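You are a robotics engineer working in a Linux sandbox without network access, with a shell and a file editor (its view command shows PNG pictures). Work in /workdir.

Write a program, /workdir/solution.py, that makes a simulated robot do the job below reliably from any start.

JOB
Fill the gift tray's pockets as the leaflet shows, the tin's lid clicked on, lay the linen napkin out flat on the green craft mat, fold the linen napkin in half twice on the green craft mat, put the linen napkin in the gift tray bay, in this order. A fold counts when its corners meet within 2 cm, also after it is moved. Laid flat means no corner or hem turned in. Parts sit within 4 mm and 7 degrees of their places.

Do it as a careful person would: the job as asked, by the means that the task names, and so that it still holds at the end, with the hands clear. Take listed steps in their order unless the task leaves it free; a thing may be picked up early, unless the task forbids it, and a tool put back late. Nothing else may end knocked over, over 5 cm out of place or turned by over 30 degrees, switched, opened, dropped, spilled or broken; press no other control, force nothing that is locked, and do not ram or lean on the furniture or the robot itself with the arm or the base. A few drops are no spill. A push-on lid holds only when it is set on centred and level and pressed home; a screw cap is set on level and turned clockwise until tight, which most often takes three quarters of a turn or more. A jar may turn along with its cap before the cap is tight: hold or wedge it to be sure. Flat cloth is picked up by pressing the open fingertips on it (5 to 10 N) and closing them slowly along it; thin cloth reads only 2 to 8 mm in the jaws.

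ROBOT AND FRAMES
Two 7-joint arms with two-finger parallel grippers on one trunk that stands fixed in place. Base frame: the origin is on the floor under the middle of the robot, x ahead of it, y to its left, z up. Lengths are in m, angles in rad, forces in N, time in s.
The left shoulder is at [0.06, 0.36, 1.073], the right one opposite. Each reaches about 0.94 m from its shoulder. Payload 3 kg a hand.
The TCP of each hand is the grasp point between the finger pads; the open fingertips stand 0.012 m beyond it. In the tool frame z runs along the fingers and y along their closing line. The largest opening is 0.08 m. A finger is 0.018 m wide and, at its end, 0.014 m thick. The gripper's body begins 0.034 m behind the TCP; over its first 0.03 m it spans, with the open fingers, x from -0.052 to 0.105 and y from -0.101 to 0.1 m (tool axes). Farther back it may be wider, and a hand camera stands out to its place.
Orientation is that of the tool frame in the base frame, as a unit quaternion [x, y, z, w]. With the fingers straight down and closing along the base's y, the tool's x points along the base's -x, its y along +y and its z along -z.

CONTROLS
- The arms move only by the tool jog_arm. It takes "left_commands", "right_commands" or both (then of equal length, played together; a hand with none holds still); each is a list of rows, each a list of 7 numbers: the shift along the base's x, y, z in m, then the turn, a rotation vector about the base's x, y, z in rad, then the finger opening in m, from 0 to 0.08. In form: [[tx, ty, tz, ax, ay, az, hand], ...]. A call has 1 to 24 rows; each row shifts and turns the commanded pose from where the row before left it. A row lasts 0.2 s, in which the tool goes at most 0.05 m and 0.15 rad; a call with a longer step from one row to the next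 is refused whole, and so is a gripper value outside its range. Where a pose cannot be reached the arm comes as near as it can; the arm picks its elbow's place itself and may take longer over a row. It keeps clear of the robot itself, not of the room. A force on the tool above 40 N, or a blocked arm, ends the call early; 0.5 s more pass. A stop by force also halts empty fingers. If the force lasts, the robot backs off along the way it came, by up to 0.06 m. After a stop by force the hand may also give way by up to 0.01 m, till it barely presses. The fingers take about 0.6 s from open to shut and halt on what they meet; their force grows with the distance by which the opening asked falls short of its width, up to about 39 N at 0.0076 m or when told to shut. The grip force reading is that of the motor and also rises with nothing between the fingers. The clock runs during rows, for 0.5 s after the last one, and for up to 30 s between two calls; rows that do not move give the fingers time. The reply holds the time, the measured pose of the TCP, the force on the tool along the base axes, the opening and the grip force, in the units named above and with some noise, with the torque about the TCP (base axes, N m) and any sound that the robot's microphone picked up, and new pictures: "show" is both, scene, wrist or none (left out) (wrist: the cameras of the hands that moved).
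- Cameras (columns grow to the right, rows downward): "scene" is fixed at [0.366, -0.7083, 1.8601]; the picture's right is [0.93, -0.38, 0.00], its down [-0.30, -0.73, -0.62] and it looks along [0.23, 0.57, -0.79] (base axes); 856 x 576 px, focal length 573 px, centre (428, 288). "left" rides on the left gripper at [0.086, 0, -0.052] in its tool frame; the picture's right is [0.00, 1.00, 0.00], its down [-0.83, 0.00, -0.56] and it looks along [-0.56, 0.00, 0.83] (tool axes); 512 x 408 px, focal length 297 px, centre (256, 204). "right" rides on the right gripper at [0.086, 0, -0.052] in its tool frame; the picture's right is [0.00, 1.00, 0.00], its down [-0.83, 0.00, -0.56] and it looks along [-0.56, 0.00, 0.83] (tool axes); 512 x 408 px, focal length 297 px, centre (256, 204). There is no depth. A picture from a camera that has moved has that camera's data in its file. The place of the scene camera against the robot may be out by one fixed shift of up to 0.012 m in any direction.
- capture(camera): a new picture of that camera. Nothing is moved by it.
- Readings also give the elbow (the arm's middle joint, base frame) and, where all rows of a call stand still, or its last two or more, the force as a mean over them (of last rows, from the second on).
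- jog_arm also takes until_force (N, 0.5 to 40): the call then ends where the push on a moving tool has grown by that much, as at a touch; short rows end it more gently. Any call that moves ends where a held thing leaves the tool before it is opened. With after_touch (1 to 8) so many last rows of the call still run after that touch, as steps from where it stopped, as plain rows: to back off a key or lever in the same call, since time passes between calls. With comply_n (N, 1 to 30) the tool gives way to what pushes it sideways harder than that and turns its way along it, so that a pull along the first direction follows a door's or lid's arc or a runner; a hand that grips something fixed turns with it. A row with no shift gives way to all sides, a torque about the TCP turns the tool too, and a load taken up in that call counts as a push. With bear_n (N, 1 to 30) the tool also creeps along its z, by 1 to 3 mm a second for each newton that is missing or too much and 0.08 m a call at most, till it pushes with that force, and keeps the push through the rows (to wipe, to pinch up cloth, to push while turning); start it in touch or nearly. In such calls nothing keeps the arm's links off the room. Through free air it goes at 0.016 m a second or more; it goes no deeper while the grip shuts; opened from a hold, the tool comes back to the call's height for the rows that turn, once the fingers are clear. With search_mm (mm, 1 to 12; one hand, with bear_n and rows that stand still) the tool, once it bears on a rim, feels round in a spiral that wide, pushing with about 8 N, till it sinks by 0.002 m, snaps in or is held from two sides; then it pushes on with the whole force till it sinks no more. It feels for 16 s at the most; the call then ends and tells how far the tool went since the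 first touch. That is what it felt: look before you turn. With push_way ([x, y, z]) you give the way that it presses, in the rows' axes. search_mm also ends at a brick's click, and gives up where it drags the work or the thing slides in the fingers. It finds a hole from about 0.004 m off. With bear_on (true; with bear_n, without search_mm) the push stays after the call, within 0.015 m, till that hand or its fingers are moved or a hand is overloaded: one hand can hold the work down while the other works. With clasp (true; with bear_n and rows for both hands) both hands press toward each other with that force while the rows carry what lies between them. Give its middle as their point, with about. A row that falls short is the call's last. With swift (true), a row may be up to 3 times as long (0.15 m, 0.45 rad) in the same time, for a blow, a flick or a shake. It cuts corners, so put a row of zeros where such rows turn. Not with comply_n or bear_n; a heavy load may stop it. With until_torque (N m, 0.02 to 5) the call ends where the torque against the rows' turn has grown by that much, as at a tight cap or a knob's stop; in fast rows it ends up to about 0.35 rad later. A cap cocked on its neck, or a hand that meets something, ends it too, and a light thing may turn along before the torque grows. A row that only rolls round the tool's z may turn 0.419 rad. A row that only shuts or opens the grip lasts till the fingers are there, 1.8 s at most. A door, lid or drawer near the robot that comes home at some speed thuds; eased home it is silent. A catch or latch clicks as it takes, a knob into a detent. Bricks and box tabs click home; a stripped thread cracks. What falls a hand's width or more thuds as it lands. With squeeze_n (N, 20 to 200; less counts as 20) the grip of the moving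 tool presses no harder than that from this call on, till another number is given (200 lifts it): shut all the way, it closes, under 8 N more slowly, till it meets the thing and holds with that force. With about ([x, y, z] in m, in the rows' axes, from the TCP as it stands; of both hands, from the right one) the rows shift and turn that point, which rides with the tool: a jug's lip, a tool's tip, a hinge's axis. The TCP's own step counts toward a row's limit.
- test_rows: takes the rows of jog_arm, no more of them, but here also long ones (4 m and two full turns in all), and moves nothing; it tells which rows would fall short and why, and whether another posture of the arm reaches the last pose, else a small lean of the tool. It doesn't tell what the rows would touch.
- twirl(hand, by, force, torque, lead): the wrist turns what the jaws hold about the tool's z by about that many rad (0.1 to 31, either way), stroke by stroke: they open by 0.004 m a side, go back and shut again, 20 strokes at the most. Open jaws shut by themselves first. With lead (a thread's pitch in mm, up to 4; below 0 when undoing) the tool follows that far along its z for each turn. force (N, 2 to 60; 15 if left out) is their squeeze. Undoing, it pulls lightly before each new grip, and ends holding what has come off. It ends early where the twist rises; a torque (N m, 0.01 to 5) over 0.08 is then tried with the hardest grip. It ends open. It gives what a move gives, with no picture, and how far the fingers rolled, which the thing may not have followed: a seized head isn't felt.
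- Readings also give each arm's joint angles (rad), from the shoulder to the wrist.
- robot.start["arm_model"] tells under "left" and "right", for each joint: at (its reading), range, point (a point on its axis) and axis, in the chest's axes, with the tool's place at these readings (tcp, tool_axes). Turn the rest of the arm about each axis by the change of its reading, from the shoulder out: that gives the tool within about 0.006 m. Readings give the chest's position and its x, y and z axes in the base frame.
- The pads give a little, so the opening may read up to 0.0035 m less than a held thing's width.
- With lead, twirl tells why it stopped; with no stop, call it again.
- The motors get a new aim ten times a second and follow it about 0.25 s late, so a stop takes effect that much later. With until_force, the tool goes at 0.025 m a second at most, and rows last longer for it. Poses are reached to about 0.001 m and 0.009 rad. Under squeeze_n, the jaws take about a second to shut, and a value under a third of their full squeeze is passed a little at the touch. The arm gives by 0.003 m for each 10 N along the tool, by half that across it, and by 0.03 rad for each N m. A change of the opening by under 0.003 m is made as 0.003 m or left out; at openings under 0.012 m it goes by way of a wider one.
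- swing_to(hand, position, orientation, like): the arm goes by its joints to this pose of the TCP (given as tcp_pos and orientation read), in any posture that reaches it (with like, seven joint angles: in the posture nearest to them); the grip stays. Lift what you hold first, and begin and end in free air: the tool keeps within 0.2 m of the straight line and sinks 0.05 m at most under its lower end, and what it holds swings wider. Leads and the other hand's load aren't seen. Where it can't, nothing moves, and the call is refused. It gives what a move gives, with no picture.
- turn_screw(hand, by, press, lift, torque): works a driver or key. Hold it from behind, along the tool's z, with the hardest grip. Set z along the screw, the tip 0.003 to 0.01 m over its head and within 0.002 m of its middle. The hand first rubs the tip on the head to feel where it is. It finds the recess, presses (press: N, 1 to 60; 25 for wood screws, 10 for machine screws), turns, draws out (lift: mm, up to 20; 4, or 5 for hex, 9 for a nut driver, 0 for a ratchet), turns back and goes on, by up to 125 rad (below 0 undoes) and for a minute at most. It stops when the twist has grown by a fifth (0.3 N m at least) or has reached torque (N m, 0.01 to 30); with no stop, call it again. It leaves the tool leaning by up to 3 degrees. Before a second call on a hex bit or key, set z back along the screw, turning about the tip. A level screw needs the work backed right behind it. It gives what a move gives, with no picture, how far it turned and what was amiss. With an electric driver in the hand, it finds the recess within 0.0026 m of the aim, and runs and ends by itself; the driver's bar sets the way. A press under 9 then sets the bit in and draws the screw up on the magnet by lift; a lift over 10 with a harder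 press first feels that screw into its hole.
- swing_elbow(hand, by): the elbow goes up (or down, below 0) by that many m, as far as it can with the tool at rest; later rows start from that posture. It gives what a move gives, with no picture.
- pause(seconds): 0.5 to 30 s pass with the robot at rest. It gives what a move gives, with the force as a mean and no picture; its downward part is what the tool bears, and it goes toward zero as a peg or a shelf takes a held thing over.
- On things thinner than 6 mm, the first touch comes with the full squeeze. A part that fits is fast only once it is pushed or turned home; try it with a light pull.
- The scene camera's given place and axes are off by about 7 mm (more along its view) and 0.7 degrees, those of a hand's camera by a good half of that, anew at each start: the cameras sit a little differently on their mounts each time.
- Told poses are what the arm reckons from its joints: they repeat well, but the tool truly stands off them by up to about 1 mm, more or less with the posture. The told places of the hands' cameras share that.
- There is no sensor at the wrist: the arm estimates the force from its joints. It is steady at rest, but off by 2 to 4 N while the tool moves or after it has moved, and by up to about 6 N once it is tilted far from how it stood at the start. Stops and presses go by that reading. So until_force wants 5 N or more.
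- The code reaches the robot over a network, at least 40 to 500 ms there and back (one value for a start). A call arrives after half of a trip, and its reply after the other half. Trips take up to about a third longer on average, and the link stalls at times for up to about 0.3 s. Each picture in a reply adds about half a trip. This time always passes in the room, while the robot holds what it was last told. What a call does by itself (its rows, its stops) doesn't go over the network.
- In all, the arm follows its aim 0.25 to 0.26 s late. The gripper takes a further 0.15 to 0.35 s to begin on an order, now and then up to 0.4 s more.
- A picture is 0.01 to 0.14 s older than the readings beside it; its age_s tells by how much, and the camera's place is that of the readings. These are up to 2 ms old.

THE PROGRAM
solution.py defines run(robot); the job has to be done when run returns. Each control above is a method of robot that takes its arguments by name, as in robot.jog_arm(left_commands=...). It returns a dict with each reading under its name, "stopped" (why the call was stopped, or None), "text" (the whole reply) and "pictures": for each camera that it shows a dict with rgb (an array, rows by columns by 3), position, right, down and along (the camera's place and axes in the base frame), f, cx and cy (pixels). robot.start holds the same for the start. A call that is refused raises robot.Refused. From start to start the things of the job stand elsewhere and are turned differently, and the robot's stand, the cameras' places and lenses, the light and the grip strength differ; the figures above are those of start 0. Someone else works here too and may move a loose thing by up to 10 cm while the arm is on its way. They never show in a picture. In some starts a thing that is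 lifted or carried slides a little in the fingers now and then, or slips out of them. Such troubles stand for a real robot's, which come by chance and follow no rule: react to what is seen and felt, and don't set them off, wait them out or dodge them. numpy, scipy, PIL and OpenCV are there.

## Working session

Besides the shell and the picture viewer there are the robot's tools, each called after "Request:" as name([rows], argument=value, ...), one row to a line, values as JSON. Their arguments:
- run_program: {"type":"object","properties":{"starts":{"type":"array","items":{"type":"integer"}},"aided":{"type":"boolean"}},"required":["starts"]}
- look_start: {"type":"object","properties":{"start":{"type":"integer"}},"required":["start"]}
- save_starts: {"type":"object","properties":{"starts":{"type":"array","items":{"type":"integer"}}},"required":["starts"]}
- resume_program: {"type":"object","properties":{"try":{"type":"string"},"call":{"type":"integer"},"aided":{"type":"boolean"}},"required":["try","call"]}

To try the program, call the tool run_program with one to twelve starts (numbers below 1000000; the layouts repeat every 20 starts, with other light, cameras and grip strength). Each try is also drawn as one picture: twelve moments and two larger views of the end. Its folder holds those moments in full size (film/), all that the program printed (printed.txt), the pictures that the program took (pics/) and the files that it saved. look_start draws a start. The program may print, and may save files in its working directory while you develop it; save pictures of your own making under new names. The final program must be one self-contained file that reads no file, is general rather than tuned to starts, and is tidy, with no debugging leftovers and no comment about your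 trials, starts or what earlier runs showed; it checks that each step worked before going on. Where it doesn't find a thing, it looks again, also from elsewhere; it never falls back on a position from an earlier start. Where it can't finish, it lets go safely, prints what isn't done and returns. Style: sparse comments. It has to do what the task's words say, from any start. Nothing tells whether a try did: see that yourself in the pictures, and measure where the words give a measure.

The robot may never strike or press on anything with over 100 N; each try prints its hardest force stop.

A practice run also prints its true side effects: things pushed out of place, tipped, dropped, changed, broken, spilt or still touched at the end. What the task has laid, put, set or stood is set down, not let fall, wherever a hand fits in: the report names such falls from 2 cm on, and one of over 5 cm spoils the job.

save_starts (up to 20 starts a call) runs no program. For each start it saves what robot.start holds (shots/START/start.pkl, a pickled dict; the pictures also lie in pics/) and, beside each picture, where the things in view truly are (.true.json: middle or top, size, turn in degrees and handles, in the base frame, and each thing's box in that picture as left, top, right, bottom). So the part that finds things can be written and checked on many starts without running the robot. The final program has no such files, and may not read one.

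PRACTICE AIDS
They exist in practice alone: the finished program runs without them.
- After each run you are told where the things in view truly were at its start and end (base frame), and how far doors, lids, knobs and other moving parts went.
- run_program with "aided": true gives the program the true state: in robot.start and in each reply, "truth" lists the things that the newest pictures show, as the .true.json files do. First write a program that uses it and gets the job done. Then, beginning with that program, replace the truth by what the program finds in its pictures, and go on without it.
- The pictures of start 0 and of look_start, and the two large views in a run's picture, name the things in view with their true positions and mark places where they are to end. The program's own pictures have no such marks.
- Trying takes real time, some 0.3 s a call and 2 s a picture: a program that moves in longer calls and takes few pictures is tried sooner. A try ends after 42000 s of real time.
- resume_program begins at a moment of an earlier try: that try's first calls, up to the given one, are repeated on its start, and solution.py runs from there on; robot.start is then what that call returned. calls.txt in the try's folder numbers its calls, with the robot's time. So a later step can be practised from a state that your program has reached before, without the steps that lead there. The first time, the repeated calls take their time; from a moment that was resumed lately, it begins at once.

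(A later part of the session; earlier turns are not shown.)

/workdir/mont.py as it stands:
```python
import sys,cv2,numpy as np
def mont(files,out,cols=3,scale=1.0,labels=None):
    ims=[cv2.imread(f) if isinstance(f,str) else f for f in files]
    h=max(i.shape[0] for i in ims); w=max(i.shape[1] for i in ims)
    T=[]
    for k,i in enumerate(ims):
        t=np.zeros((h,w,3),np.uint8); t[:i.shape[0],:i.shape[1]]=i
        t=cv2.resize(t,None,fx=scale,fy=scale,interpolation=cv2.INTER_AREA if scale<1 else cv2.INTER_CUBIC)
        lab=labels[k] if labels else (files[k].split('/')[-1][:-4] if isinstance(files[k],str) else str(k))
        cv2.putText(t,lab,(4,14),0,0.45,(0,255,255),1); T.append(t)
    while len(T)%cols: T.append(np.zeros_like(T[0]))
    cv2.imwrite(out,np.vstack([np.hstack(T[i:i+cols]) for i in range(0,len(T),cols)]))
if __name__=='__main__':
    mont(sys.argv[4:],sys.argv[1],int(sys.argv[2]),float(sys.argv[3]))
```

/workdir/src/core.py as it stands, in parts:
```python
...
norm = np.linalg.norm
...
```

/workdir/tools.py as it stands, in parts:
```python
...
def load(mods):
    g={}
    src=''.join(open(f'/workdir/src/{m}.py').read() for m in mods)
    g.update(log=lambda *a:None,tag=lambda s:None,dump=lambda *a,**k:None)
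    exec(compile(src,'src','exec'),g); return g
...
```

```bash
cd /workdir && cat src/see_cloth.py src/xlib3.py src/x17.py; cat tools.py lg.sh; nproc; free -g
```

```text
# ---------------------------------------------------------------- seeing the mat and the napkin

MAT = 0.742
SIDE = 0.335


def redness(rgb):
    light = np.log(cv2.GaussianBlur(rgb.astype(np.float32), (0, 0), 0.8) + 4)
    return light[..., 0] - light[..., 1]


def grown(mask, by):
    return cv2.dilate(mask.astype(np.uint8), cv2.getStructuringElement(cv2.MORPH_ELLIPSE, (2 * by + 1,) * 2)) > 0


def biggest(mask, weight=None):
    labels, count = ndimage.label(mask)
    if not count:
        return mask
    return labels == 1 + np.argmax(ndimage.sum(mask if weight is None else weight, labels, range(1, count + 1)))


class Frame:
    """A level rectangle: local x points away from the robot, local y to its left."""

    def __init__(self, centre, yaw, half):
        self.centre, self.yaw, self.half = np.asarray(centre, float), yaw, np.asarray(half, float)
        self.axes = np.array([heading(yaw), across(heading(yaw))])

    def local(self, xy):
        return (np.asarray(xy, float)[..., :2] - self.centre) @ self.axes.T

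    def world(self, xy):
        return self.centre + np.asarray(xy, float) @ self.axes

    def holds(self, xy, margin=0.0):
        return np.all(np.abs(self.local(xy)) <= self.half - margin, axis=-1)


def enclosing(points):
    """The smallest Frame round the points."""
    yaw = wrap(np.radians(cv2.minAreaRect(np.float32(points) * 1000)[2]), np.pi / 2)
    turned = Frame((0, 0), yaw, (0, 0))
    low, high = turned.local(points).min(0), turned.local(points).max(0)
    return Frame(turned.world((low + high) / 2), yaw, (high - low) / 2)


def green_area(views):
    chart = Chart((0.7, 0.3), np.array([0.55, 0.75]), 0.003)
    green = sum(chart.draw(v, np.float32((redness(v.rgb) < -0.17) & (v.rgb[..., 1] > 0.97 * v.rgb[..., 2])), MAT) for v in views)
    green = biggest(ndimage.binary_opening(green > 0.5, iterations=2))
    return enclosing(chart.xy[green]) if green.sum() > 1000 else None


def napkin_pixels(view, mat):
    red = redness(view.rgb)
    sure = ndimage.binary_opening(red > 0.56, iterations=1)
    if sure.sum() < 150:
        return None
    level = np.median(red[biggest(sure)])
    sure = ndimage.binary_opening(red > level - 0.17, iterations=1)
    grid = np.stack(np.meshgrid(np.arange(view.size[0]), np.arange(view.size[1])), -1)
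    over_mat = mat.holds(view.on_plane(grid, MAT), 0.012)
    mask = sure | (over_mat & (red > level - 0.55)) | (grown(sure, 2) & (red > level - 0.28))
    return ndimage.binary_fill_holes(biggest(mask, sure))


class Corner:
    """A tip of an outline with the directions and straight lengths of its two edges."""

    def __init__(self, tip, edges, lengths, blunt):
        self.tip, self.edges, self.lengths, self.blunt = tip, edges, lengths, blunt
        self.angle = np.degrees(np.arccos(np.clip(edges[0] @ edges[1], -1, 1)))
        self.inward = unit(edges[0] + edges[1])
        self.doubt = (abs(self.angle - 90) / 14) ** 2 + (blunt / 0.006) ** 2 + (0.03 / min(lengths)) ** 2

    def edge_toward(self, xy):
        return int(self.edges[1] @ (xy - self.tip) > self.edges[0] @ (xy - self.tip))


class Outline:
    """The napkin's outline on a level plane, in steps of 2 mm."""
    STEP = 0.002

    def __init__(self, view, mask, z):
        contour = max(cv2.findContours(cv2.resize(mask.astype(np.uint8), None, fx=2, fy=2, interpolation=cv2.INTER_NEAREST),
                                       cv2.RETR_EXTERNAL, cv2.CHAIN_APPROX_NONE)[0], key=len)[:, 0]
        cut = grown(view.clear < 1, 2)[contour[:, 1] // 2, contour[:, 0] // 2]
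        pixels = ndimage.gaussian_filter1d((contour - 0.5) / 2, 2.0, axis=0, mode="wrap")
        points = view.on_plane(pixels, z)[:, :2]
        away = norm(points - view.pos[:2], axis=1)
        points = view.pos[:2] + (points - view.pos[:2]) * np.minimum(1, 0.9 / away)[:, None]
        path = np.r_[0, np.cumsum(norm(np.diff(points, axis=0), axis=1))]
        marks = np.arange(0, path[-1], self.STEP)
        self.points = np.stack([np.interp(marks, path, points[:, i]) for i in (0, 1)], 1)
        self.seen = np.interp(marks, path, 1.0 * (cut | (away > 0.9))) < 0.01
        moments = cv2.moments(np.float32(self.points * 1000))
        self.area = moments["m00"] / 1e6
        self.centre = np.array([moments["m10"], moments["m01"]]) / max(moments["m00"], 1) / 1000
        self.corners = self.find_corners()

    def covers(self, xy):
        """Distance inside the outline."""
        return cv2.pointPolygonTest(np.float32(self.points * 1000), tuple(float(c) * 1000 for c in xy[:2]), True) / 1000

    def edge(self, start, way):
        """A line through the outline that leaves this index: point, direction, straight length."""
        run = (start + way * np.arange(3, min(190, len(self.points) // 2))) % len(self.points)
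        points, n = self.points[run], 10
        for _ in range(4):
            middle = points[:min(n, 30)].mean(0)
            along = np.linalg.svd(points[:min(n, 30)] - middle)[2][0]
            along = along * np.sign(along @ (middle - self.points[start]) or 1)
            off = np.abs((points - middle) @ across(along)) > 0.002 + 0.06 * self.STEP * np.arange(len(run))
            n = max(int(np.argmax(np.r_[off | ~self.seen[run], True])), 4)
        return middle, along, (n + 3) * self.STEP

    def find_corners(self):
        p, corners = self.points, []
        if len(p) < 60:
            return corners
        back, ahead = np.roll(p, 9, 0) - p, np.roll(p, -9, 0) - p
        turn = np.sign(np.sum(p[:, 0] * np.roll(p[:, 1], -1) - p[:, 1] * np.roll(p[:, 0], -1)))
        angle = np.arctan2(turn * (ahead[:, 0] * back[:, 1] - ahead[:, 1] * back[:, 0]), np.sum(back * ahead, 1)) % (2 * np.pi)
        clear = ndimage.minimum_filter1d(self.seen, 9, mode="wrap")
        for i in np.flatnonzero((angle == ndimage.minimum_filter1d(angle, 15, mode="wrap")) & (angle < 2.4) & clear):
            (p0, e0, l0), (p1, e1, l1) = self.edge(i, -1), self.edge(i, 1)
            if abs(e0 @ e1) < 0.95:
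                tip = p0 + e0 * np.linalg.solve(np.array([e0, -e1]).T, p1 - p0)[0]
                blunt = norm(p - tip, axis=1).min()
                corners.append(Corner(tip if blunt < 0.008 else p[i], (e0, e1), (l0, l1), blunt))
        return corners

    def quadrangle(self):
        """The four corners of a roughly rectangular outline: near right, far right, far left, near left."""
        box = enclosing(self.points)
        local, lines = box.local(self.points), []
        for axis, side in ((1, -1), (0, 1), (1, 1), (0, -1)):
            points = self.points[(np.abs(local[:, 1 - axis]) < 0.85 * box.half[1 - axis]) & (side * local[:, axis] > box.half[axis] - 0.035)]
            if len(points) < 20:
                return None
            vx, vy, x, y = cv2.fitLine(np.float32(points * 1000), cv2.DIST_L1, 0, 0.01, 0.001).ravel()
            lines.append(np.cross([x / 1000, y / 1000, 1], [vx, vy, 0]))
        crossings = np.cross(np.roll(lines, 1, 0), lines)
        return crossings[:, :2] / crossings[:, 2:]
import os
V = dict(bite=0.05, lap=0.012, back=0.025, taut=0.0, rounds=7)
RUN = int(os.path.basename(os.getcwd())[:3]) if os.path.basename(os.getcwd())[:3].isdigit() else 0
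def status():
    print(TRUTH['linen napkin']['lies_open'], end=' ')
def gaps(n=6):
    c = own(); print(np.int32(sorted([1000 * norm(c[i] - c[j]) for i in range(4) for j in range(i)]))[:n].tolist(), 'h%d' % (1000 * (TRUTH['linen napkin']['top_z'] - MAT)), end=' ')
def setup(robot, M):
    rig = Rig(robot); M = np.array(M)
    nap = Napkin(rig, Frame(M + [-0.12, -0.48], 0, (0.113, 0.152))); nap.mat = Frame(M, 0, (0.265, 0.29))
    nap.place = Frame([max(M[0] - 0.253, 0.335), M[1] - 0.278], 0, (0, 0))
    return rig, nap
def guarded(f):
    def run(robot):
        try: f(robot)
        except Trouble as e: log('TROUBLE', e); print(TAG[0], str(e)[:80])
        except Exception: log(traceback.format_exc()); print(traceback.format_exc()[-400:])
    return run
def begin(robot):
    rig = Rig(robot)
    rig.travel(*rig.route('right', [0.40, -0.3, 1.0], 0.3, 0.0))
    nap = Napkin(rig, Frame((0, 0), 0, (0.113, 0.152)))
    nap.find_mat([View(robot.start['pictures']['left'])])
    nap.tray.centre = np.array(TRUTH['green craft mat']['top'][:2]) + [-0.12, -0.48]
    return rig, nap
VAR = {}
for i, k in enumerate([3, 13, 0, 10, 8, 5, 1, 9, 14, 4, 11, 6]):
    VAR[k] = dict(lap=[0.012, 0.018][i % 2], back=[0.02, 0.032][(i // 2) % 2], b1=[0.06, 0.078][(i // 3) % 2], f2=['two', 'one', 'two'][i % 3], t=['T2', 'T3'][(i // 2 + i) % 2])
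VAR[3]['f2'] = 'one'
def mirror(p, a, b):
    n = across(unit(b - a)); return p - 2 * ((p - a) @ n) * n
def crease_loop(nap, pairs, make, line_of, bite):
    rig = nap.rig
    for k in range(4):
        P = make(); nap.hover(P[::-1], 0.04); nap.nip(*P)
        for p in P: rig.look(p.hand)
        a, b = line_of(P); c = own()[:, :2]; u = unit(b - a)
        e = np.array([mirror(c[i].mean(0), a, b) - c[j].mean(0) for i, j in pairs]); e = np.stack([e @ across(u), e @ u], 1)
        print('e', np.int32(e * 1000).tolist(), end=' '); log('e', e)
        held = all(nap.holds(p.hand) for p in P)
        if not held: print('miss', end=' ')
        if held and (k == 3 or (k > 0 and norm(e, axis=1).max() < 0.007)): return P
        op = np.linspace(0.014, bite - 0.025, 6)
        rig.play({p.hand: [[0, 0, 0, 0, 0, 0.02 * (-1) ** i, o] for i, o in enumerate(op)] for p in P}); rig.grip.update({p.hand: op[-1] for p in P})
        rig.travel({p.hand: (rig.pos(p.hand) + UP * 0.03,) for p in P} | {'pace': 0.012})
        for p in P: rig.look(p.hand)
    raise Trouble('no crease grip')
def fold1(nap, shape):
    rig = nap.rig; tag('F1'); X = heading(nap.mat.yaw); c = own()[:, :2]; q = shape.quadrangle()
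    idx = [int(np.argmin(norm(c - p, axis=1))) for p in q]
    def make():
        q = own()[idx, :2]; r, l = (q[0] + q[1]) / 2, (q[2] + q[3]) / 2; line = unit(l - r)
        return [side_pinch(h, m + s * line * 0.012, s * line, V['b1']) for h, m, s in (('left', l, -1), ('right', r, 1))]
    crease_loop(nap, [([idx[0]], [idx[1]]), ([idx[3]], [idx[2]])], make, lambda P: (rig.pos('right')[:2], rig.pos('left')[:2]), V['b1'])
    nap.drape(Hold(rig, squared=False), nap.place.world([max(0.04, 0.42 - nap.place.centre[0]), 0.18]), -X, nap.mat.yaw + SQUARE, V['b1'], 0.003)
    nap.park(); tag('o1'); shape = nap.survey(nap.place.world([0.13, 0.185]), 0.4); print('F1', end=' '); gaps(2)
    return shape, (idx[:2], idx[2:])
def fold2(nap, shape, pair):
    rig = nap.rig; X = heading(nap.mat.yaw); bite = 0.078; angle = nap.mat.yaw + SQUARE
    ends = lambda: [own()[p, :2].mean(0) for p in pair]
    r, l = ends(); tag('W'); mid = shape.centre; turn = wrap(nap.mat.yaw + np.pi - bearing(l - r))
    nap.shove(mid, bearing(l - r) - SQUARE, [(nap.place.world([0.185, 0.19]), 0.3 * turn), (nap.place.world([0.185, 0.17]), 0.7 * turn), (nap.place.world([0.17, 0.085 if nap.place.centre[1] > 0.2 else 0.1]), turn)])
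    tag('o1b'); shape = nap.survey(nap.place.world([0.17, 0.1]), 0.4); print('W', end=' '); gaps(2)
    q = shape.quadrangle(); width = norm(q[2] + q[3] - q[0] - q[1]) / 2; log('width', width); tag('F2')
    lean = float(np.arcsin(max(0.262 - (width - 0.03), 0) / 0.38))
    def make():
        far, near = ends(); m = (far + near) / 2; n = -across(unit(far - near))
        if V['f2'] == 'one':
            return [Pinch('left', m + n * 0.075, easy_yaw('left', m, bearing(n), 2 * np.pi), bite, floor=MAT + 0.001)]
        return [Pinch(h, m + n * d, easy_yaw(h, m, bearing(s * n), 2 * np.pi), bite, floor=MAT + 0.001, lean=lean) for h, d, s in (('left', 0.016, 1), ('right', width - 0.016, -1))]
    if V['f2'] == 'one':
        crease_loop(nap, [pair], make, lambda P: (rig.pos('left')[:2] + 0.1 * heading(P[0].yaw), rig.pos('left')[:2]), bite)
        hold = Hold(rig, angle=rig.yaw('left') + np.pi)
    else:
        crease_loop(nap, [pair], make, lambda P: (rig.pos('right')[:2], rig.pos('left')[:2]), bite)
        hold = Hold(rig, squared=False, lean=lean)
    nap.drape(hold, nap.place.world([max(0.04, 0.42 - nap.place.centre[0]), 0.11]), -X, angle, bite, 0.006)
    nap.park(); tag('o2'); shape = nap.survey(nap.place.world([0.13, 0.11]), 0.3); print('F2', V['f2'], end=' '); gaps()
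    return shape
def stow(nap, shape):
    rig = nap.rig; tag('T'); bay = nap.tray.world([0, 0.04]); X = heading(nap.mat.yaw); q = shape.quadrangle()
    if q is None: raise Trouble('no quad')
    r, l, way = (q[0], q[3], -X) if V['t'] == 'T2' else (q[1], q[2], X)
    out = across(unit(l - r)) * np.sign(across(unit(l - r)) @ way); inset = 0.02
    nap.pinch(Pinch('left', (r + l) / 2 - out * inset, bearing(l - r) - SQUARE, 0.07, floor=MAT + 0.003))
    hold = Hold(rig, angle=bearing(l - r)); hang = 0.16 - inset; end = bay + way * (0.08 - inset); angle = nap.mat.yaw + SQUARE
    nap.move({'left': (at(rig.pos('left')[:2] - way * 0.05, TOUCH + hang + 0.07),)}, pace=0.03)
    nap.draw(hold, end, way, angle, [(-hang - 0.03, hang + 0.07), (-hang - 0.015, hang + 0.01), (-0.08, 0.08), (-0.02, 0.04), (0.005, 0.028)])
    nap.spread(nap.stances(hold, end, angle, 0.745 + 0.004), (0, 0), 0.078)
    tag('o3'); nap.survey(bay, 0.3); print(V['t'], end=' '); gaps()
@guarded
def run(robot):
    V.update(VAR[which(robot)]); log(V); rig, nap = begin(robot)
    shape = nap.flatten(nap.mat.world([0.09, -0.41])); print('@%d' % rig.ncall, end=' ')
    stow(nap, fold2(nap, *fold1(nap, shape)))
import json,glob,os,sys,pickle,cv2,numpy as np
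from mont import mont
np.set_printoptions(precision=4,suppress=True,linewidth=200)
def loadpic(png):
    p=json.load(open(png[:-4]+'.json')); p['rgb']=cv2.imread(png)[:,:,::-1].copy(); p['file']=png; return p
def pics(run):
    files=sorted([f for f in glob.glob(run+'/pics/*.png') if not os.path.basename(f).startswith('000_')],key=lambda f:int(os.path.basename(f).split('_')[0]))
    meta=[json.loads(l) for l in open(run+'/pics.jsonl')] if os.path.exists(run+'/pics.jsonl') else []
    files=files[len(files)-len(meta):] if meta else files
    return [dict(m,file=f) for f,m in zip(files,meta)]
def load(mods):
    g={}
    src=''.join(open(f'/workdir/src/{m}.py').read() for m in mods)
    g.update(log=lambda *a:None,tag=lambda s:None,dump=lambda *a,**k:None)
    exec(compile(src,'src','exec'),g); return g
def sheet(runs,tags,out,cols=None,scale=0.5,cams=('left','right')):
    F=[];L=[]
    for r in runs:
        for p in pics(r):
            if p['cam'] in cams and (tags is None or any(p['tag']==t or (t.endswith('*') and p['tag'].startswith(t[:-1])) for t in tags)):
                F.append(p['file']);L.append(f"{r.split('start')[-1]} {p['tag']} #{p['call']}{p['cam'][0]}")
    mont(F,out,cols or 6,scale,L)
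if __name__=='__main__':
    runs=sorted(sum([glob.glob('runs/'+x) for x in sys.argv[1].split(',')],[]),key=lambda r:(r.split('_')[0],int(''.join(c for c in r.split('start')[-1].split('_')[0] if c.isdigit()) or 0)))
    sheet(runs,None if sys.argv[2]=='all' else sys.argv[2].split(','),'v/a.png',int(sys.argv[3]),float(sys.argv[4]))
#!/bin/bash
sed -E 's/ q\[[^]]*\]//g; s/\{.seconds.: 0.5\}//; s/stops so far: [0-9]+, the hardest at [0-9]+ N//; s/hand out of reach, approached as far as the arm can/OOR/; s/ w[0-9]+ jog//' "$@" | cut -c1-${W:-200}
2
               total        used        free      shared  buff/cache   available
Mem:               3           0           3           0           0           3
Swap:              0           0           0
```

```bash
cd /workdir && ls runs | sed 's/_start.*//' | uniq -c | tr '\n' ' '; echo; grep -n -i -E "air|hang|horiz|lowest" src/x[0-9].py src/xc.py src/xlib.py src/xlib2.py src/cloth_old.py | cut -c1-170 | head -50
```

```text
      1 002       2 003      12 004      12 005       1 006       1 007       1 008      12 009      12 010       1 011      12 012       1 013       1 014       1 015       1 016       1 017       1 018       1 019       1 020       1 021       1 022      12 023       1 024       1 025       1 026       1 027       1 028       1 029       1 030       1 031       6 032       4 033 
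src/xlib2.py:62:def zfold(nap, hold, hem, angle, taken, floor, pairs):
src/xlib2.py:63:    rig = nap.rig; way = -across(heading(angle)); t = np.mean(list(taken.values())); hang = SIDE - t; half = hang - SIDE / 2
src/xlib2.py:64:    path = [(-0.05, hang + 0.04), (0.02, hang - 0.04), (0.15, half + 0.03), (0.23, half - 0.02), (0.18, half + 0.005), (SIDE / 4 + t / 2 + 0.02, half * 0.
src/xlib2.py:67:    print('hang', np.round(rig.pos('left')[2] - TIPS - c[low, 2], 3), 'nominal', {h: round(SIDE - v, 3) for h, v in taken.items()}, end=' ')
src/xlib2.py:69:    if pairs: angle = bearing(c[0] - c[1]); mid = c.mean(0)
src/xlib2.py:77:def yfold(nap, hold, hem, angle, taken, low_z, pairs):
src/xlib2.py:78:    rig = nap.rig; way = across(heading(angle)); t = np.mean(list(taken.values())); hang = SIDE - t; half = hang - SIDE / 2
src/xlib2.py:79:    path = [(-0.05, hang + 0.04), (0.02, hang - 0.04), (0.15, half + 0.03), (0.21, half - 0.01), (0.18, half + 0.005), (SIDE / 4 + t / 2 + 0.02, half * 0.
src/xlib2.py:82:    print('hang', np.round(rig.pos('left')[2] - TIPS - c[low, 2], 3), 'nominal', {h: round(SIDE - v, 3) for h, v in taken.items()}, end=' ')
src/xlib2.py:84:    if pairs: angle = bearing(c[0] - c[1]); mid = c.mean(0)
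src/cloth_old.py:276:        pairs = []
src/cloth_old.py:280:                pairs.append((a.doubt + b.doubt + ((SIDE - norm(b.tip - a.tip)) / 0.03) ** 2, angle + self.mat.yaw, a, b))
src/cloth_old.py:281:        if not pairs:
src/cloth_old.py:283:        doubt, angle, a, b = min(pairs, key=lambda p: p[0])
src/cloth_old.py:284:        log("pair", doubt, a.tip, b.tip, norm(a.tip - b.tip))  #DBG
```

```bash
cd /workdir && cat src/x1.py | cut -c1-220; python3 - <<'E'
import json,glob
f=sorted(glob.glob('shots/0/pics/*.true.json'))[0]
d=json.load(open(f))
for t in (d if isinstance(d,list) else d.get('things',d)):
    if 'napkin' in t['name']: print(t)
E
```

```text
def run(robot):
    b=Bot(robot); T=b.T(); n=b.nap()
    A=robot.start['left_tcp_pos'][0]<0.53
    m=np.array(T['green craft mat']['top'])
    c=np.array(n['own_corners'])
    if A:
        b.path([{'left':([0.575,0.055,0.84],ori(0),0.06),'right':([0.40,-0.25,0.98],ori(45,-30))}])
        b.go('left',[0.575,0.055,0.75],until_force=6)
        b.cap('left')
        b.pinch('left',0.06)
        b.path([{'left':([0.575,0.07,1.05],)},{'left':([0.52,0.25,1.25],),'right':([0.35,-0.1,0.95],ori(60,-56))}])
        b.cap('right'); b.cap('scene'); b.cap('left')
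        b.upd(robot.pause(seconds=1)); b.cap('right')
    else:
        b.path([{'right':([0.585,-0.095,0.82],ori(90),0.04),'left':([0.45,0.4,1.0],ori(-45,-30))}])
        b.cap('right')
        b.go('right',[0.585,-0.095,0.745],until_force=6)
        b.cap('right')
        b.pinch('right',0.04)
        b.cap('right')
        b.path([{'right':([0.585,-0.05,1.15],)},{'right':([0.5,0.1,1.33],),'left':([0.4,0.45,1.0],ori(-70,-56))}])
        b.cap('left'); b.cap('scene'); b.cap('right')
        b.upd(robot.pause(seconds=1)); b.cap('left')
{'name': 'linen napkin', 'centre': [0.776, -0.015, 0.762], 'corners': [[0.84, -0.056, 0.741], [0.779, 0.093, 0.751], [0.679, 0.05, 0.756], [0.731, -0.112, 0.745]], 'top_z': 0.808, 'own_corners': [[0.731, -0.112, 0.745], [0.84, -0.056, 0.741], [0.839, -0.035, 0.75], [0.679, 0.05, 0.756]], 'lies_open': 0.22, 'box': [21, 245, 169, 327]}
```

```bash
cd /workdir && ls runs/003_start*/pics/*.png runs/002*/pics/*.png | tr '\n' ' '; cat mont.py; python3 - <<'E'
import glob
from mont import mont
F=[f for r in sorted(glob.glob('runs/003_start*')) for f in sorted(glob.glob(r+'/pics/*.png')) if '000_' not in f]
mont(F,'v/a.png',5,0.6,[f[-22:] for f in F])
E
```

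```text
runs/002_start5/pics/000_left.png runs/002_start5/pics/000_right.png runs/002_start5/pics/000_scene.png runs/002_start5/pics/002_right.png runs/002_start5/pics/004_right.png runs/002_start5/pics/007_right.png runs/002_start5/pics/009_right.png runs/002_start5/pics/012_right.png runs/002_start5/pics/015_left.png runs/002_start5/pics/017_left.png runs/002_start5/pics/018_scene.png runs/003_start12/pics/000_left.png runs/003_start12/pics/000_right.png runs/003_start12/pics/000_scene.png runs/003_start12/pics/002_right.png runs/003_start12/pics/005_right.png runs/003_start12/pics/008_right.png runs/003_start12/pics/010_left.png runs/003_start12/pics/011_scene.png runs/003_start12/pics/012_right.png runs/003_start12/pics/014_left.png runs/003_start5/pics/000_left.png runs/003_start5/pics/000_right.png runs/003_start5/pics/000_scene.png runs/003_start5/pics/004_left.png runs/003_start5/pics/008_right.png runs/003_start5/pics/009_scene.png runs/003_start5/pics/010_left.png runs/003_start5/pics/012_right.png import sys,cv2,numpy as np
def mont(files,out,cols=3,scale=1.0,labels=None):
    ims=[cv2.imread(f) if isinstance(f,str) else f for f in files]
    h=max(i.shape[0] for i in ims); w=max(i.shape[1] for i in ims)
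    T=[]
    for k,i in enumerate(ims):
        t=np.zeros((h,w,3),np.uint8); t[:i.shape[0],:i.shape[1]]=i
        t=cv2.resize(t,None,fx=scale,fy=scale,interpolation=cv2.INTER_AREA if scale<1 else cv2.INTER_CUBIC)
        lab=labels[k] if labels else (files[k].split('/')[-1][:-4] if isinstance(files[k],str) else str(k))
        cv2.putText(t,lab,(4,14),0,0.45,(0,255,255),1); T.append(t)
    while len(T)%cols: T.append(np.zeros_like(T[0]))
    cv2.imwrite(out,np.vstack([np.hstack(T[i:i+cols]) for i in range(0,len(T),cols)]))
if __name__=='__main__':
    mont(sys.argv[4:],sys.argv[1],int(sys.argv[2]),float(sys.argv[3]))
```

View /workdir/v/a.png

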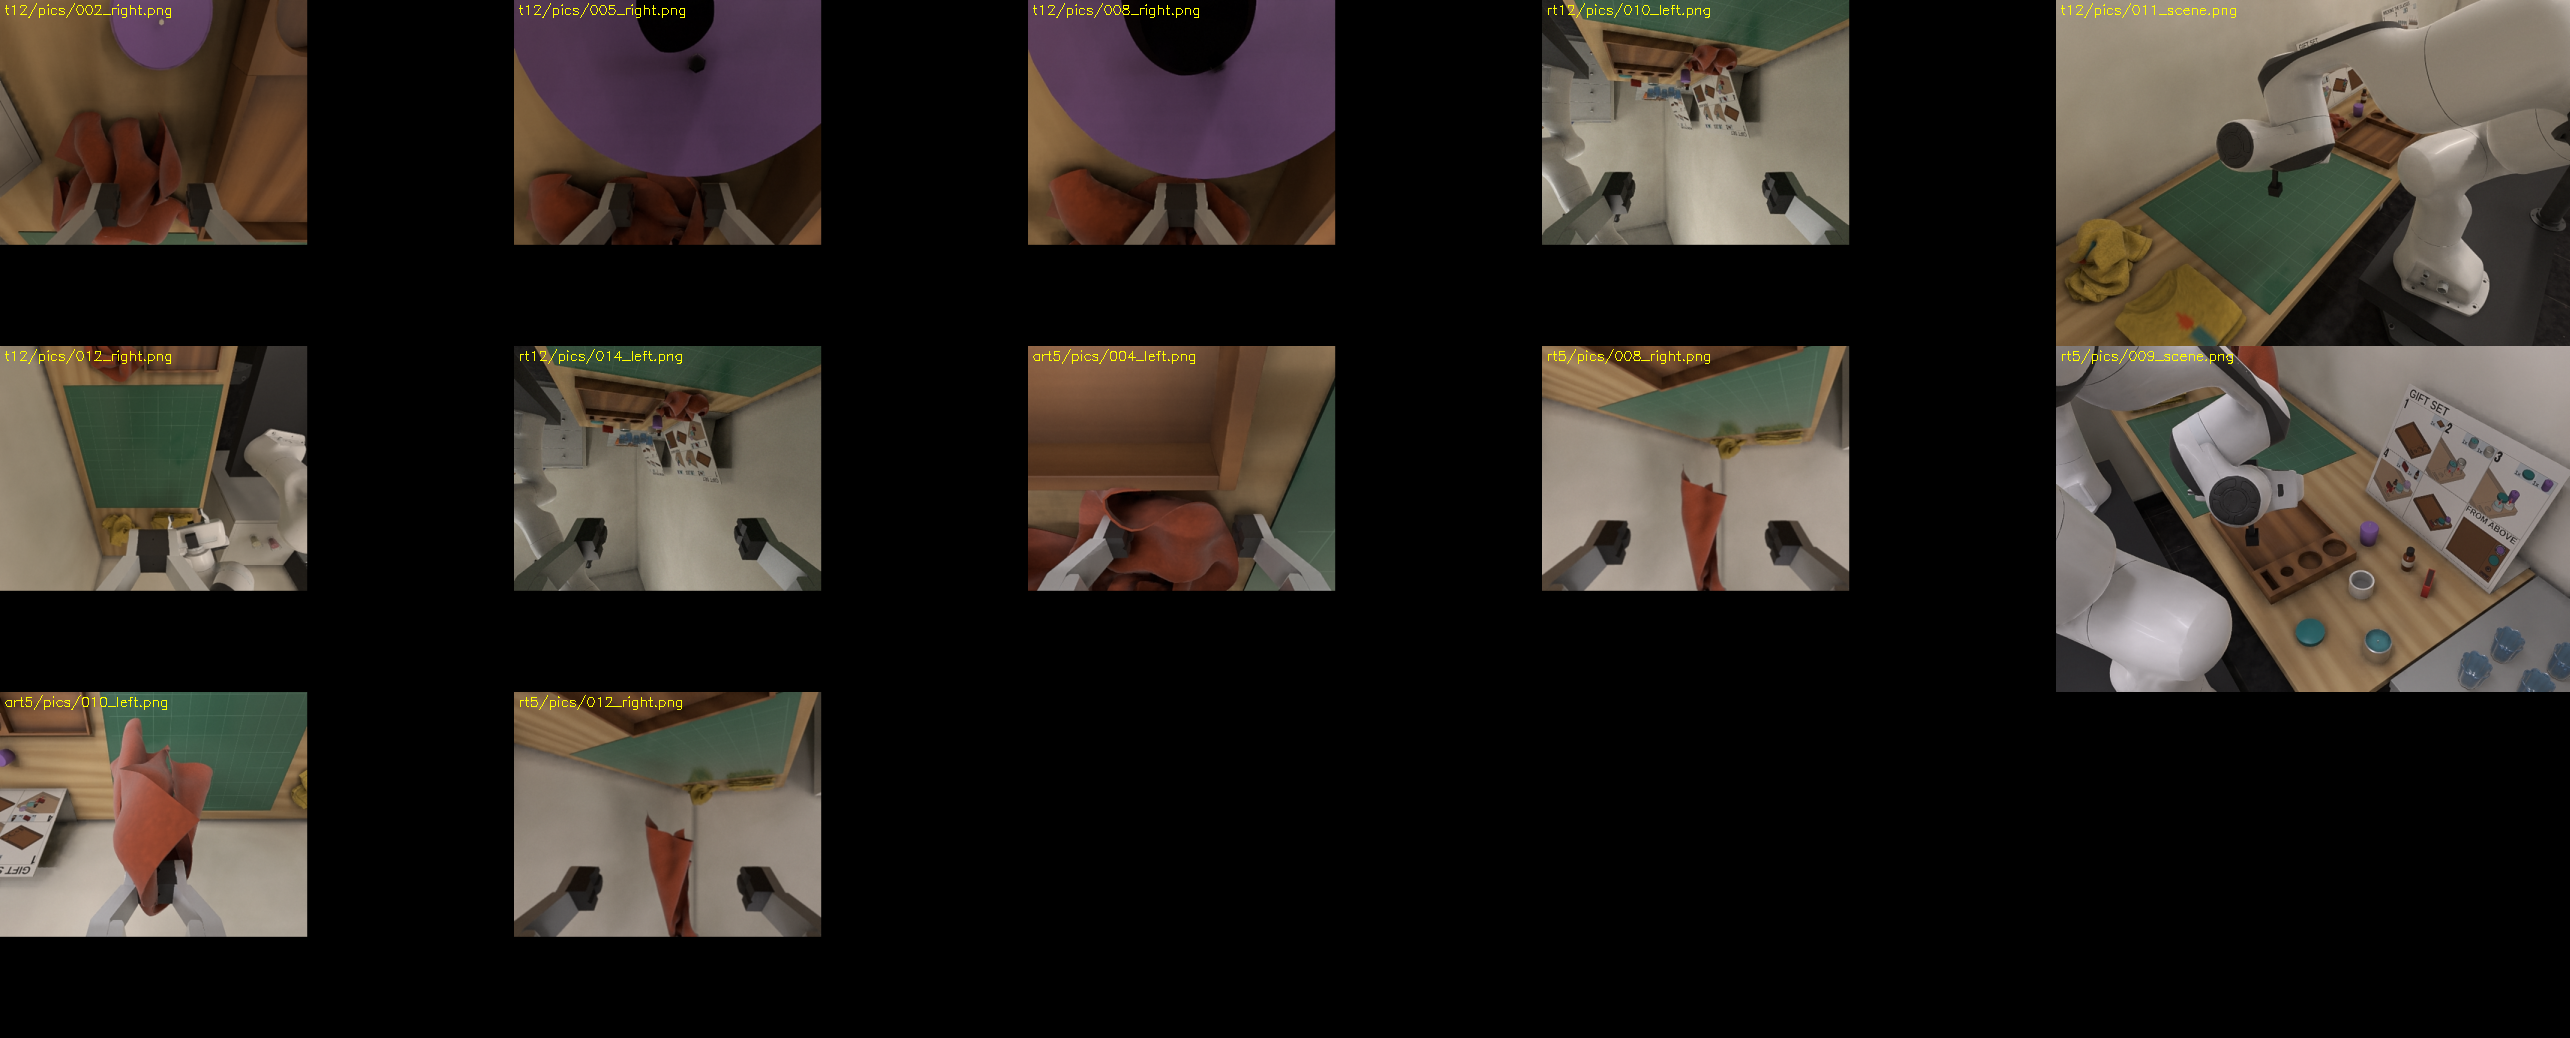

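```bash
cd /workdir && python3 - <<'E'
import pickle,numpy as np
np.set_printoptions(precision=4,suppress=True,linewidth=200)
s=pickle.load(open('shots/0/start.pkl','rb'))
print(s.keys())
m=s['arm_model']
for h in m:
    print(h, m[h].keys() if isinstance(m[h],dict) else m[h])
    if isinstance(m[h],dict):
        for k,v in m[h].items():
            if isinstance(v,list) and isinstance(v[0],dict):
                for j in v: print('  ',j)
            else: print('  ',k,v)
E
cat mock.py | head -70; grep -h -m3 -i "allow\|would" runs/033_start2/log.txt | head -3
```

```text
dict_keys(['stopped', 'text', 't', 'left_tcp_pos', 'left_orientation', 'left_contact_force', 'left_ft_torque', 'left_grip_width', 'left_finger_force', 'left_joint angles', 'left_elbow', 'right_tcp_pos', 'right_orientation', 'right_contact_force', 'right_ft_torque', 'right_grip_width', 'right_finger_force', 'right_joint angles', 'right_elbow', 'chest position', 'chest axes', 'pictures', 'arm_model'])
left dict_keys(['at', 'range', 'point', 'axis', 'slides', 'tcp', 'tool_axes'])
   at [0.19303, -0.15621, 0.10315, 2.4398, 0.02094, 0.85731, 0.28082]
   range [[-2.86234, 2.86234], [-1.72788, 1.72788], [-2.86234, 2.86234], [0.10472, 3.03687], [-2.86234, 2.86234], [-0.57596, 3.12414], [-3.64774, 2.07694]]
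   point [[0.06, 0.36, 0.0], [0.06, 0.36, 0.0], [0.0117, 0.3694, 0.3122], [0.0897, 0.3455, 0.3249], [0.42, 0.2484, 0.136], [0.42, 0.2484, 0.136], [0.5045, 0.224, 0.029]]
   axis [[0.0, 0.0, -1.0], [0.1919, 0.9814, 0.0], [0.1527, -0.0299, -0.9878], [0.2906, 0.9567, 0.016], [-0.7264, 0.2097, 0.6545], [0.2775, 0.9607, 0.0002], [0.0, -0.0002, 1.0]]
   slides [False, False, False, False, False, False, False]
   tcp [0.5045, 0.224, -0.071]
   tool_axes [[-1.0, 0.0004, 0.0], [0.0004, 1.0, 0.0002], [0.0, 0.0002, -1.0]]
right dict_keys(['at', 'range', 'point', 'axis', 'slides', 'tcp', 'tool_axes'])
   at [-0.73129, 0.05236, -0.04712, 2.17608, 0.00314, 0.91298, -0.78069]
   range [[-2.86234, 2.86234], [-1.72788, 1.72788], [-2.86234, 2.86234], [0.10472, 3.03687], [-2.86234, 2.86234], [-0.57596, 3.12414], [-3.64774, 2.07694]]
   point [[0.06, -0.36, 0.0], [0.06, -0.36, 0.0], [0.0723, -0.3711, 0.3156], [0.131, -0.4289, 0.3112], [0.383, -0.678, 0.1418], [0.383, -0.678, 0.1418], [0.4456, -0.7399, 0.0348]]
   axis [[0.0, 0.0, 1.0], [0.6678, 0.7444, 0.0], [0.039, -0.035, 0.9986], [0.702, 0.7121, -0.0025], [0.5625, -0.5567, -0.6113], [0.7034, 0.7108, 0.0], [0.0002, -0.0001, -1.0]]
   slides [False, False, False, False, False, False, False]
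   tcp [0.4456, -0.7399, -0.0652]
   tool_axes [[-1.0, -0.0005, -0.0002], [-0.0005, 1.0, -0.0001], [0.0002, -0.0001, -1.0]]
import sys,os,pickle,json,numpy as np,cv2
from scipy.spatial.transform import Rotation as Rot
class Mock:
    class Refused(Exception): pass
    def __init__(s,k,g):
        s.start=pickle.load(open(f'/workdir/shots/{k}/start.pkl','rb')); s.g=g
        T={}
        for c in('scene','left','right'):
            for t in json.load(open(f'/workdir/shots/{k}/pics/000_{c}.true.json'))['things']: T[t['name']]=t
        s.T=T; T['linen napkin']['lies_open']=1; s.start['truth']=list(T.values()); s.M=np.array(T['green craft mat']['top'][:2])
        s.st={k:v for k,v in s.start.items() if k not in('pictures','arm_model')}; s.st['text']=''
        s.yaw={h:0.0 for h in('left','right')}; s.shape=None
    def rep(s): return dict(s.st,pictures={},stopped=None)
    def jog_arm(s,**a):
        for h in('left','right'):
            rows=a.get(h+'_commands')
            if rows is None: continue
            assert 1<=len(rows)<=24
            for r in rows:
                m=3 if a.get('swift') else 1
                assert np.linalg.norm(r[:3])<=0.05*m+1e-9 and np.linalg.norm(r[3:6])<=0.15*m+1e-9 and 0<=r[6]<=0.08,r
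                p=np.array(s.st[h+'_tcp_pos'])+r[:3]; R=Rot.from_rotvec(r[3:6])*Rot.from_quat(s.st[h+'_orientation'])
                s.st[h+'_tcp_pos']=p.tolist(); s.st[h+'_orientation']=R.as_quat().tolist(); s.st[h+'_grip_width']=max(r[6],0.002)
                y=R.apply([0,1,0]); s.yaw[h]+=s.g['wrap'](np.arctan2(y[1],y[0])-np.pi/2-s.yaw[h])
                q=list(s.st[h+'_joint angles']); q[6]=(s.yaw[h]-s.g['radial'](h,p))*(1 if h=='left' else -1); s.st[h+'_joint angles']=q
                d=s.g['stretch'](h,p,R)
                if h=='right' and p[2]<0.78: s.last=p[:2]
                if not 0.24<d<0.705 or not -3.64<q[6]<2.07: print('  !',s.g['TAG'][0],h,p.round(3),round(d,3),round(q[6],2))
        W=[np.array(s.st[h+'_tcp_pos'])-0.19*Rot.from_quat(s.st[h+'_orientation']).apply([0,0,1]) for h in('left','right')]
        if np.linalg.norm(W[0]-W[1])<0.248: print('  ! wrists',s.g['TAG'][0],np.linalg.norm(W[0]-W[1]))
        s.st['t']+=0.5+0.2*len(rows or a.get('left_commands')); return s.rep()
    def pause(s,**a): return s.rep()
    def capture(s,camera):
        R=Rot.from_quat(s.st[camera+'_orientation']); pos=np.array(s.st[camera+'_tcp_pos'])+R.apply([0.086,0,-0.052])
        p=dict(position=pos,right=R.apply([0,1,0]),down=R.apply([-0.829,0,-0.559]),along=R.apply([-0.559,0,0.829]),f=297.,cx=256,cy=204,rgb=np.zeros((408,512,3),np.uint8))
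        v=s.g['View'](p); xy=v.on_plane(np.stack(np.meshgrid(np.arange(512),np.arange(408)),-1),0.743)[...,:2]
        im=p['rgb']; im[:]=(180,150,110); im[(np.abs(xy-s.M)<[0.265,0.29]).all(-1)]=(60,90,75)
        poly=s.shape(s); m=np.ones(xy.shape[:2],bool); c=poly.mean(0)
        for a,b in zip(poly,np.roll(poly,-1,0)):
            n=np.array([a[1]-b[1],b[0]-a[0]]); m&=((xy-a)@n)*((c-a)@n)>0
        im[m]=(140,68,48)
        return dict(s.rep(),pictures={camera:p})
def shape(s):
    t=s.g['TAG'][0]; nap=s.g['NAP'][0]; sq=np.array([[0,0],[1,0],[1,1],[0,1.]]); H=s.g['heading']
    def out(p): s.T['linen napkin']['own_corners']=np.c_[p,np.zeros(4)].tolist(); return p
    if t=='': return s.M+[0.02,-0.5]+sq*0.15
    W=nap.place.world
    if t=='o':
        s.n=s.g['ROUND'][0]
        if s.n==1: return s.M+[0.02,-0.5]+sq*0.15
        if s.n==2: return W([[-.07,0],[.28,0],[.28,.3],[.1,.3],[-.07,.2]])
        if s.n==3: return W([[0.03,0.0],[.3,0.0],[.3,.335],[0.03,.335]])
        return out(W(sq*0.335))
    R=lambda a:np.array([H(a),H(a+np.pi/2)])
    if t=='A':
        return np.array(s.st['left_tcp_pos'][:2])-H(1.19)*0.36+sq@R(0.4)*0.15
    if t=='D':
        return np.array(s.st['right_tcp_pos'][:2])+H(0.7)*0.32+sq@R(0.7+np.pi/2)*0.2
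    if t=='F1': return out(W(sq*0.335))
    if t=='o1': out(W([[.215,.02],[.215,.02],[.215,.355],[.215,.355]])); return W([.05,.02]+sq*[.165,.335])
    if t in('o1b','F2'): out(W([[.335,.168],[.335,.168],[.0,.168],[.0,.168]])); return W([.0,.003]+sq*[.335,.165])
    if t in('o2','T'): return out(W([.05,.03]+sq*.165))
    if t=='o3': return s.M+[-0.2,-0.52]+sq*0.167
    return W(sq*0.335)
if __name__=='__main__':
    src=open('/workdir/solution.py').read(); os.chdir('/workdir/mockdir')
    for k in map(int,sys.argv[1:]):
        g={}; exec(compile(src,'solution','exec'),g); g['NAP']=[]; g['ROUND']=[0]; t0=g['tag']; g['tag']=lambda t,g=g,t0=t0:(t0(t),g['ROUND'].__setitem__(0,g['ROUND'][0]+(t=='o')))
        init=g['Napkin'].__init__
        def ini(self,*a,init=init,g=g): init(self,*a); g['NAP'].append(self)
```

```bash
cd /workdir && cat > kin.py <<'E'
import pickle,numpy as np
from scipy.spatial.transform import Rotation as Rot
np.set_printoptions(precision=2,suppress=True,linewidth=200)
S=pickle.load(open('/workdir/shots/0/start.pkl','rb')); MOD=S['arm_model']; CH=np.array([0,0,1.0731])
def fk(h,q):
    m=MOD[h]; R=np.eye(3); t=np.zeros(3); P=[];A=[]
    for p,a,d in zip(m['point'],m['axis'],np.asarray(q)-m['at']):
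        p=np.array(p);a=np.array(a)/np.linalg.norm(a); P.append(R@p+t+CH);A.append(R@a)
        r=Rot.from_rotvec(a*d).as_matrix(); t=R@(p-r@p)+t; R=R@r
    return R@np.array(m['tcp'])+t+CH, Rot.from_matrix(R@np.array(m['tool_axes']).T), np.array(P),np.array(A)
def ik(h,pos,rot,q,centre=0.0,n=40):
    q=np.array(q,float); rg=np.array(MOD[h]['range'])
    for _ in range(n):
        p,R,P,A=fk(h,q); e=np.r_[pos-p,(rot*R.inv()).as_rotvec()*0.3]
        J=np.vstack([np.cross(A,p-P).T,A.T*0.3]); Ji=J.T@np.linalg.inv(J@J.T+1e-4*np.eye(6))
        u=(q-rg.mean(1))/(rg[:,1]-rg[:,0])*2
        dq=Ji@e+(np.eye(7)-Ji@J)@(-centre*u**5); dq*=min(1,0.3/max(np.abs(dq).max(),1e-9))
        q=np.clip(q+dq,rg[:,0]+.02,rg[:,1]-.02)
    p,R,P,A=fk(h,q)
    return q,np.linalg.norm(pos-p)+0.3*(rot*R.inv()).magnitude(),min((q-rg[:,0]).min(),(rg[:,1]-q).min()),P
def path(h,q,pos,rot,centre=0.1,n=15):
    p0,R0,_,_=fk(h,q); w=(rot*R0.inv()).as_rotvec(); worst=9;we=0
    for t in np.arange(1,n+1)/n:
        q,e,m,P=ik(h,p0+t*(np.array(pos)-p0),Rot.from_rotvec(w*t)*R0,q,centre,6); worst=min(worst,m);we=max(we,e)
    return q,round(we,3),round(worst,2),round(m,2),P
DOWN=Rot.from_quat([0,1,0,0])
def upright(yaw=0.0,lean=0.0): return Rot.from_euler('z',yaw,degrees=True)*Rot.from_euler('y',-lean,degrees=True)*DOWN
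E
python3 - <<'E'
from kin import *
for h,sg in (('right',1),('left',-1)):
  q0=MOD[h]['at']
  for point in ((30,60,90,120) if h=='right' else (-30,-60,-90,-120)):
    for cam in ('top','low'):
      for pitch in (0,34):
        P0=np.array([0.5,0.15,1.05]); back=-0.15*np.array([np.cos(np.radians(point)),np.sin(np.radians(point)),0])
        yaw,lean=(point-sg*180,-90-pitch) if cam=='top' else (point,90+pitch)
        res=[]
        for yw in ([yaw,yaw+sg*360] if cam=='top' else [yaw]):
            q=q0;E=0;W=9
            for y,l in ((yw/2,0),(yw,lean/4),(yw,lean)):
                q,e,w,m,P=path(h,q,P0+back*(l!=lean),upright(y,l)); E=max(E,e);W=min(W,w)
            res.append((-m+10*e,E,W,m,q,P[3],P[5]))
        r=min(res,key=lambda r:r[0]); print(h,point,cam,pitch,*r[1:])
E
```

```text
right 30 top 0 0 0.19 0.19 [ 0.02  0.37  0.95  2.21 -2.67  1.04 -0.58] [ 0.22 -0.29  1.35] [0.34 0.01 1.12]
right 30 top 34 0.176 0.02 0.02 [-1.2  -1.71  1.79  1.85  1.39 -0.56 -2.41] [ 0.02 -0.04  1.01] [0.39 0.06 0.93]
right 30 low 0 0.102 0.02 0.02 [-1.08 -1.32  1.82  2.25  0.35 -0.56  1.05] [-0.02 -0.05  1.13] [ 0.36 -0.02  1.01]
right 30 low 34 0.175 0.02 0.02 [-1.2  -1.71  1.79  1.85  1.39 -0.56  0.73] [ 0.02 -0.04  1.01] [0.39 0.06 0.93]
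right 60 top 0 0.033 0.02 0.02 [-1.13 -0.58  1.9   2.22  2.84  0.99  0.68] [ 0.05 -0.15  1.32] [ 0.35 -0.    1.12]
right 60 top 34 0.114 0.02 0.02 [-1.99 -0.49  2.78  2.25  2.84  1.77  0.24] [ 0.17 -0.17  1.31] [ 0.37 -0.03  1.  ]
right 60 low 0 0 0.04 0.04 [ 0.48  0.23  0.34  2.18  2.82  0.84 -3.  ] [ 0.18 -0.27  1.36] [ 0.39 -0.02  1.14]
right 60 low 34 0 0.04 0.15 [ 0.23  0.55  0.55  2.21  2.71  1.65 -3.23] [ 0.27 -0.27  1.31] [ 0.4  -0.05  1.01]
right 90 top 0 0 0.2 0.95 [-0.19  0.49  0.95  2.07  1.92  0.85  0.5 ] [ 0.26 -0.33  1.33] [ 0.46 -0.06  1.13]
right 90 top 34 0 0.42 0.84 [-0.22  0.89  0.94  2.01  1.92  1.36  0.18] [ 0.34 -0.36  1.24] [ 0.48 -0.07  1.01]
right 90 low 0 0 0.47 0.94 [-0.17  0.48  0.93  2.07  1.92  0.86 -2.64] [ 0.26 -0.33  1.33] [ 0.46 -0.06  1.13]
right 90 low 34 0 0.47 0.72 [-0.12  0.79  0.82  2.02  2.    1.46 -2.93] [ 0.33 -0.33  1.26] [ 0.48 -0.07  1.01]
right 120 top 0 0 0.56 1.11 [0.04 0.62 0.62 1.78 1.34 1.31 0.86] [ 0.3  -0.3   1.29] [ 0.55 -0.06  1.11]
right 120 top 34 0 0.56 0.75 [-0.08  0.98  0.8   1.71  1.49  1.58  0.68] [ 0.36 -0.32  1.2 ] [ 0.56 -0.06  0.99]
right 120 low 0 0 0.56 0.64 [-0.4   1.09  1.28  1.84  0.75  0.88 -2.06] [ 0.36 -0.4   1.2 ] [ 0.54 -0.07  1.09]
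right 120 low 34 0 0.39 0.39 [-0.33  1.33  1.21  1.73  1.1   1.23 -2.38] [ 0.38 -0.39  1.12] [ 0.55 -0.06  0.99]
left -30 top 0 0.094 0.02 0.02 [-0.58 -0.59  1.11  2.83  2.84  1.    0.57] [-0.02  0.22  1.36] [0.3  0.22 1.12]
left -30 top 34 0.103 0.02 0.02 [-0.12  0.16  0.47  2.84  2.84  2.   -0.05] [0.19 0.34 1.37] [0.31 0.26 1.01]
left -30 low 0 0.51 0.02 0.02 [ 1.46  0.2  -1.15  3.02 -0.2  -0.56  0.16] [0.15 0.27 1.38] [0.26 0.31 1.  ]
left -30 low 34 0.509 0.02 0.02 [ 1.92 -1.71 -2.16  2.64 -1.22 -0.56 -1.49] [0.23 0.62 0.98] [0.32 0.26 0.89]
left -60 top 0 0 0.25 0.29 [-0.37 -0.22  0.54  2.75  2.21  1.29  0.54] [0.07 0.32 1.4 ] [0.36 0.31 1.13]
left -60 top 34 0 0.18 0.35 [-0.22  0.24  0.29  2.69  2.23  1.98  0.16] [0.21 0.37 1.36] [0.38 0.33 1.01]
left -60 low 0 0.005 0.02 0.02 [ 1.74 -1.71 -1.55  2.84  0.31 -0.42 -1.94] [0.19 0.65 1.03] [0.33 0.29 1.08]
left -60 low 34 0.31 0.02 0.02 [ 1.35 -1.71 -1.94  2.81  0.31  0.08 -2.43] [0.07 0.68 1.  ] [0.33 0.38 0.97]
left -90 top 0 0 0.56 0.57 [-0.07  0.05  0.08  2.47  1.58  1.56  0.62] [0.16 0.36 1.38] [0.45 0.36 1.12]
left -90 top 34 0 0.58 0.63 [-0.09  0.39  0.07  2.4   1.77  2.11  0.41] [0.26 0.37 1.33] [0.47 0.37 1.  ]
left -90 low 0 0 0.55 0.57 [ 0.6   0.06 -0.59  2.47  1.59  1.59 -2.52] [0.16 0.35 1.38] [0.45 0.36 1.12]
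left -90 low 34 0 0.54 0.62 [ 0.45  0.43 -0.47  2.42  1.91  2.29 -2.68] [0.26 0.31 1.33] [0.46 0.37 1.  ]
left -120 top 0 0 0.61 0.95 [-0.04  0.32  0.05  2.09  1.16  1.9   0.67] [0.24 0.36 1.35] [0.56 0.36 1.12]
left -120 top 34 0 0.61 0.87 [-0.16  0.6   0.17  2.05  1.39  2.25  0.63] [0.3  0.38 1.29] [0.56 0.36 0.99]
left -120 low 0 0 0.61 0.95 [ 0.03  0.32 -0.02  2.09  1.18  1.92 -2.47] [0.24 0.36 1.35] [0.56 0.36 1.12]
left -120 low 34 0 0.61 0.85 [-0.11  0.59  0.13  2.05  1.41  2.27 -2.52] [0.3  0.38 1.29] [0.56 0.36 0.99]
```

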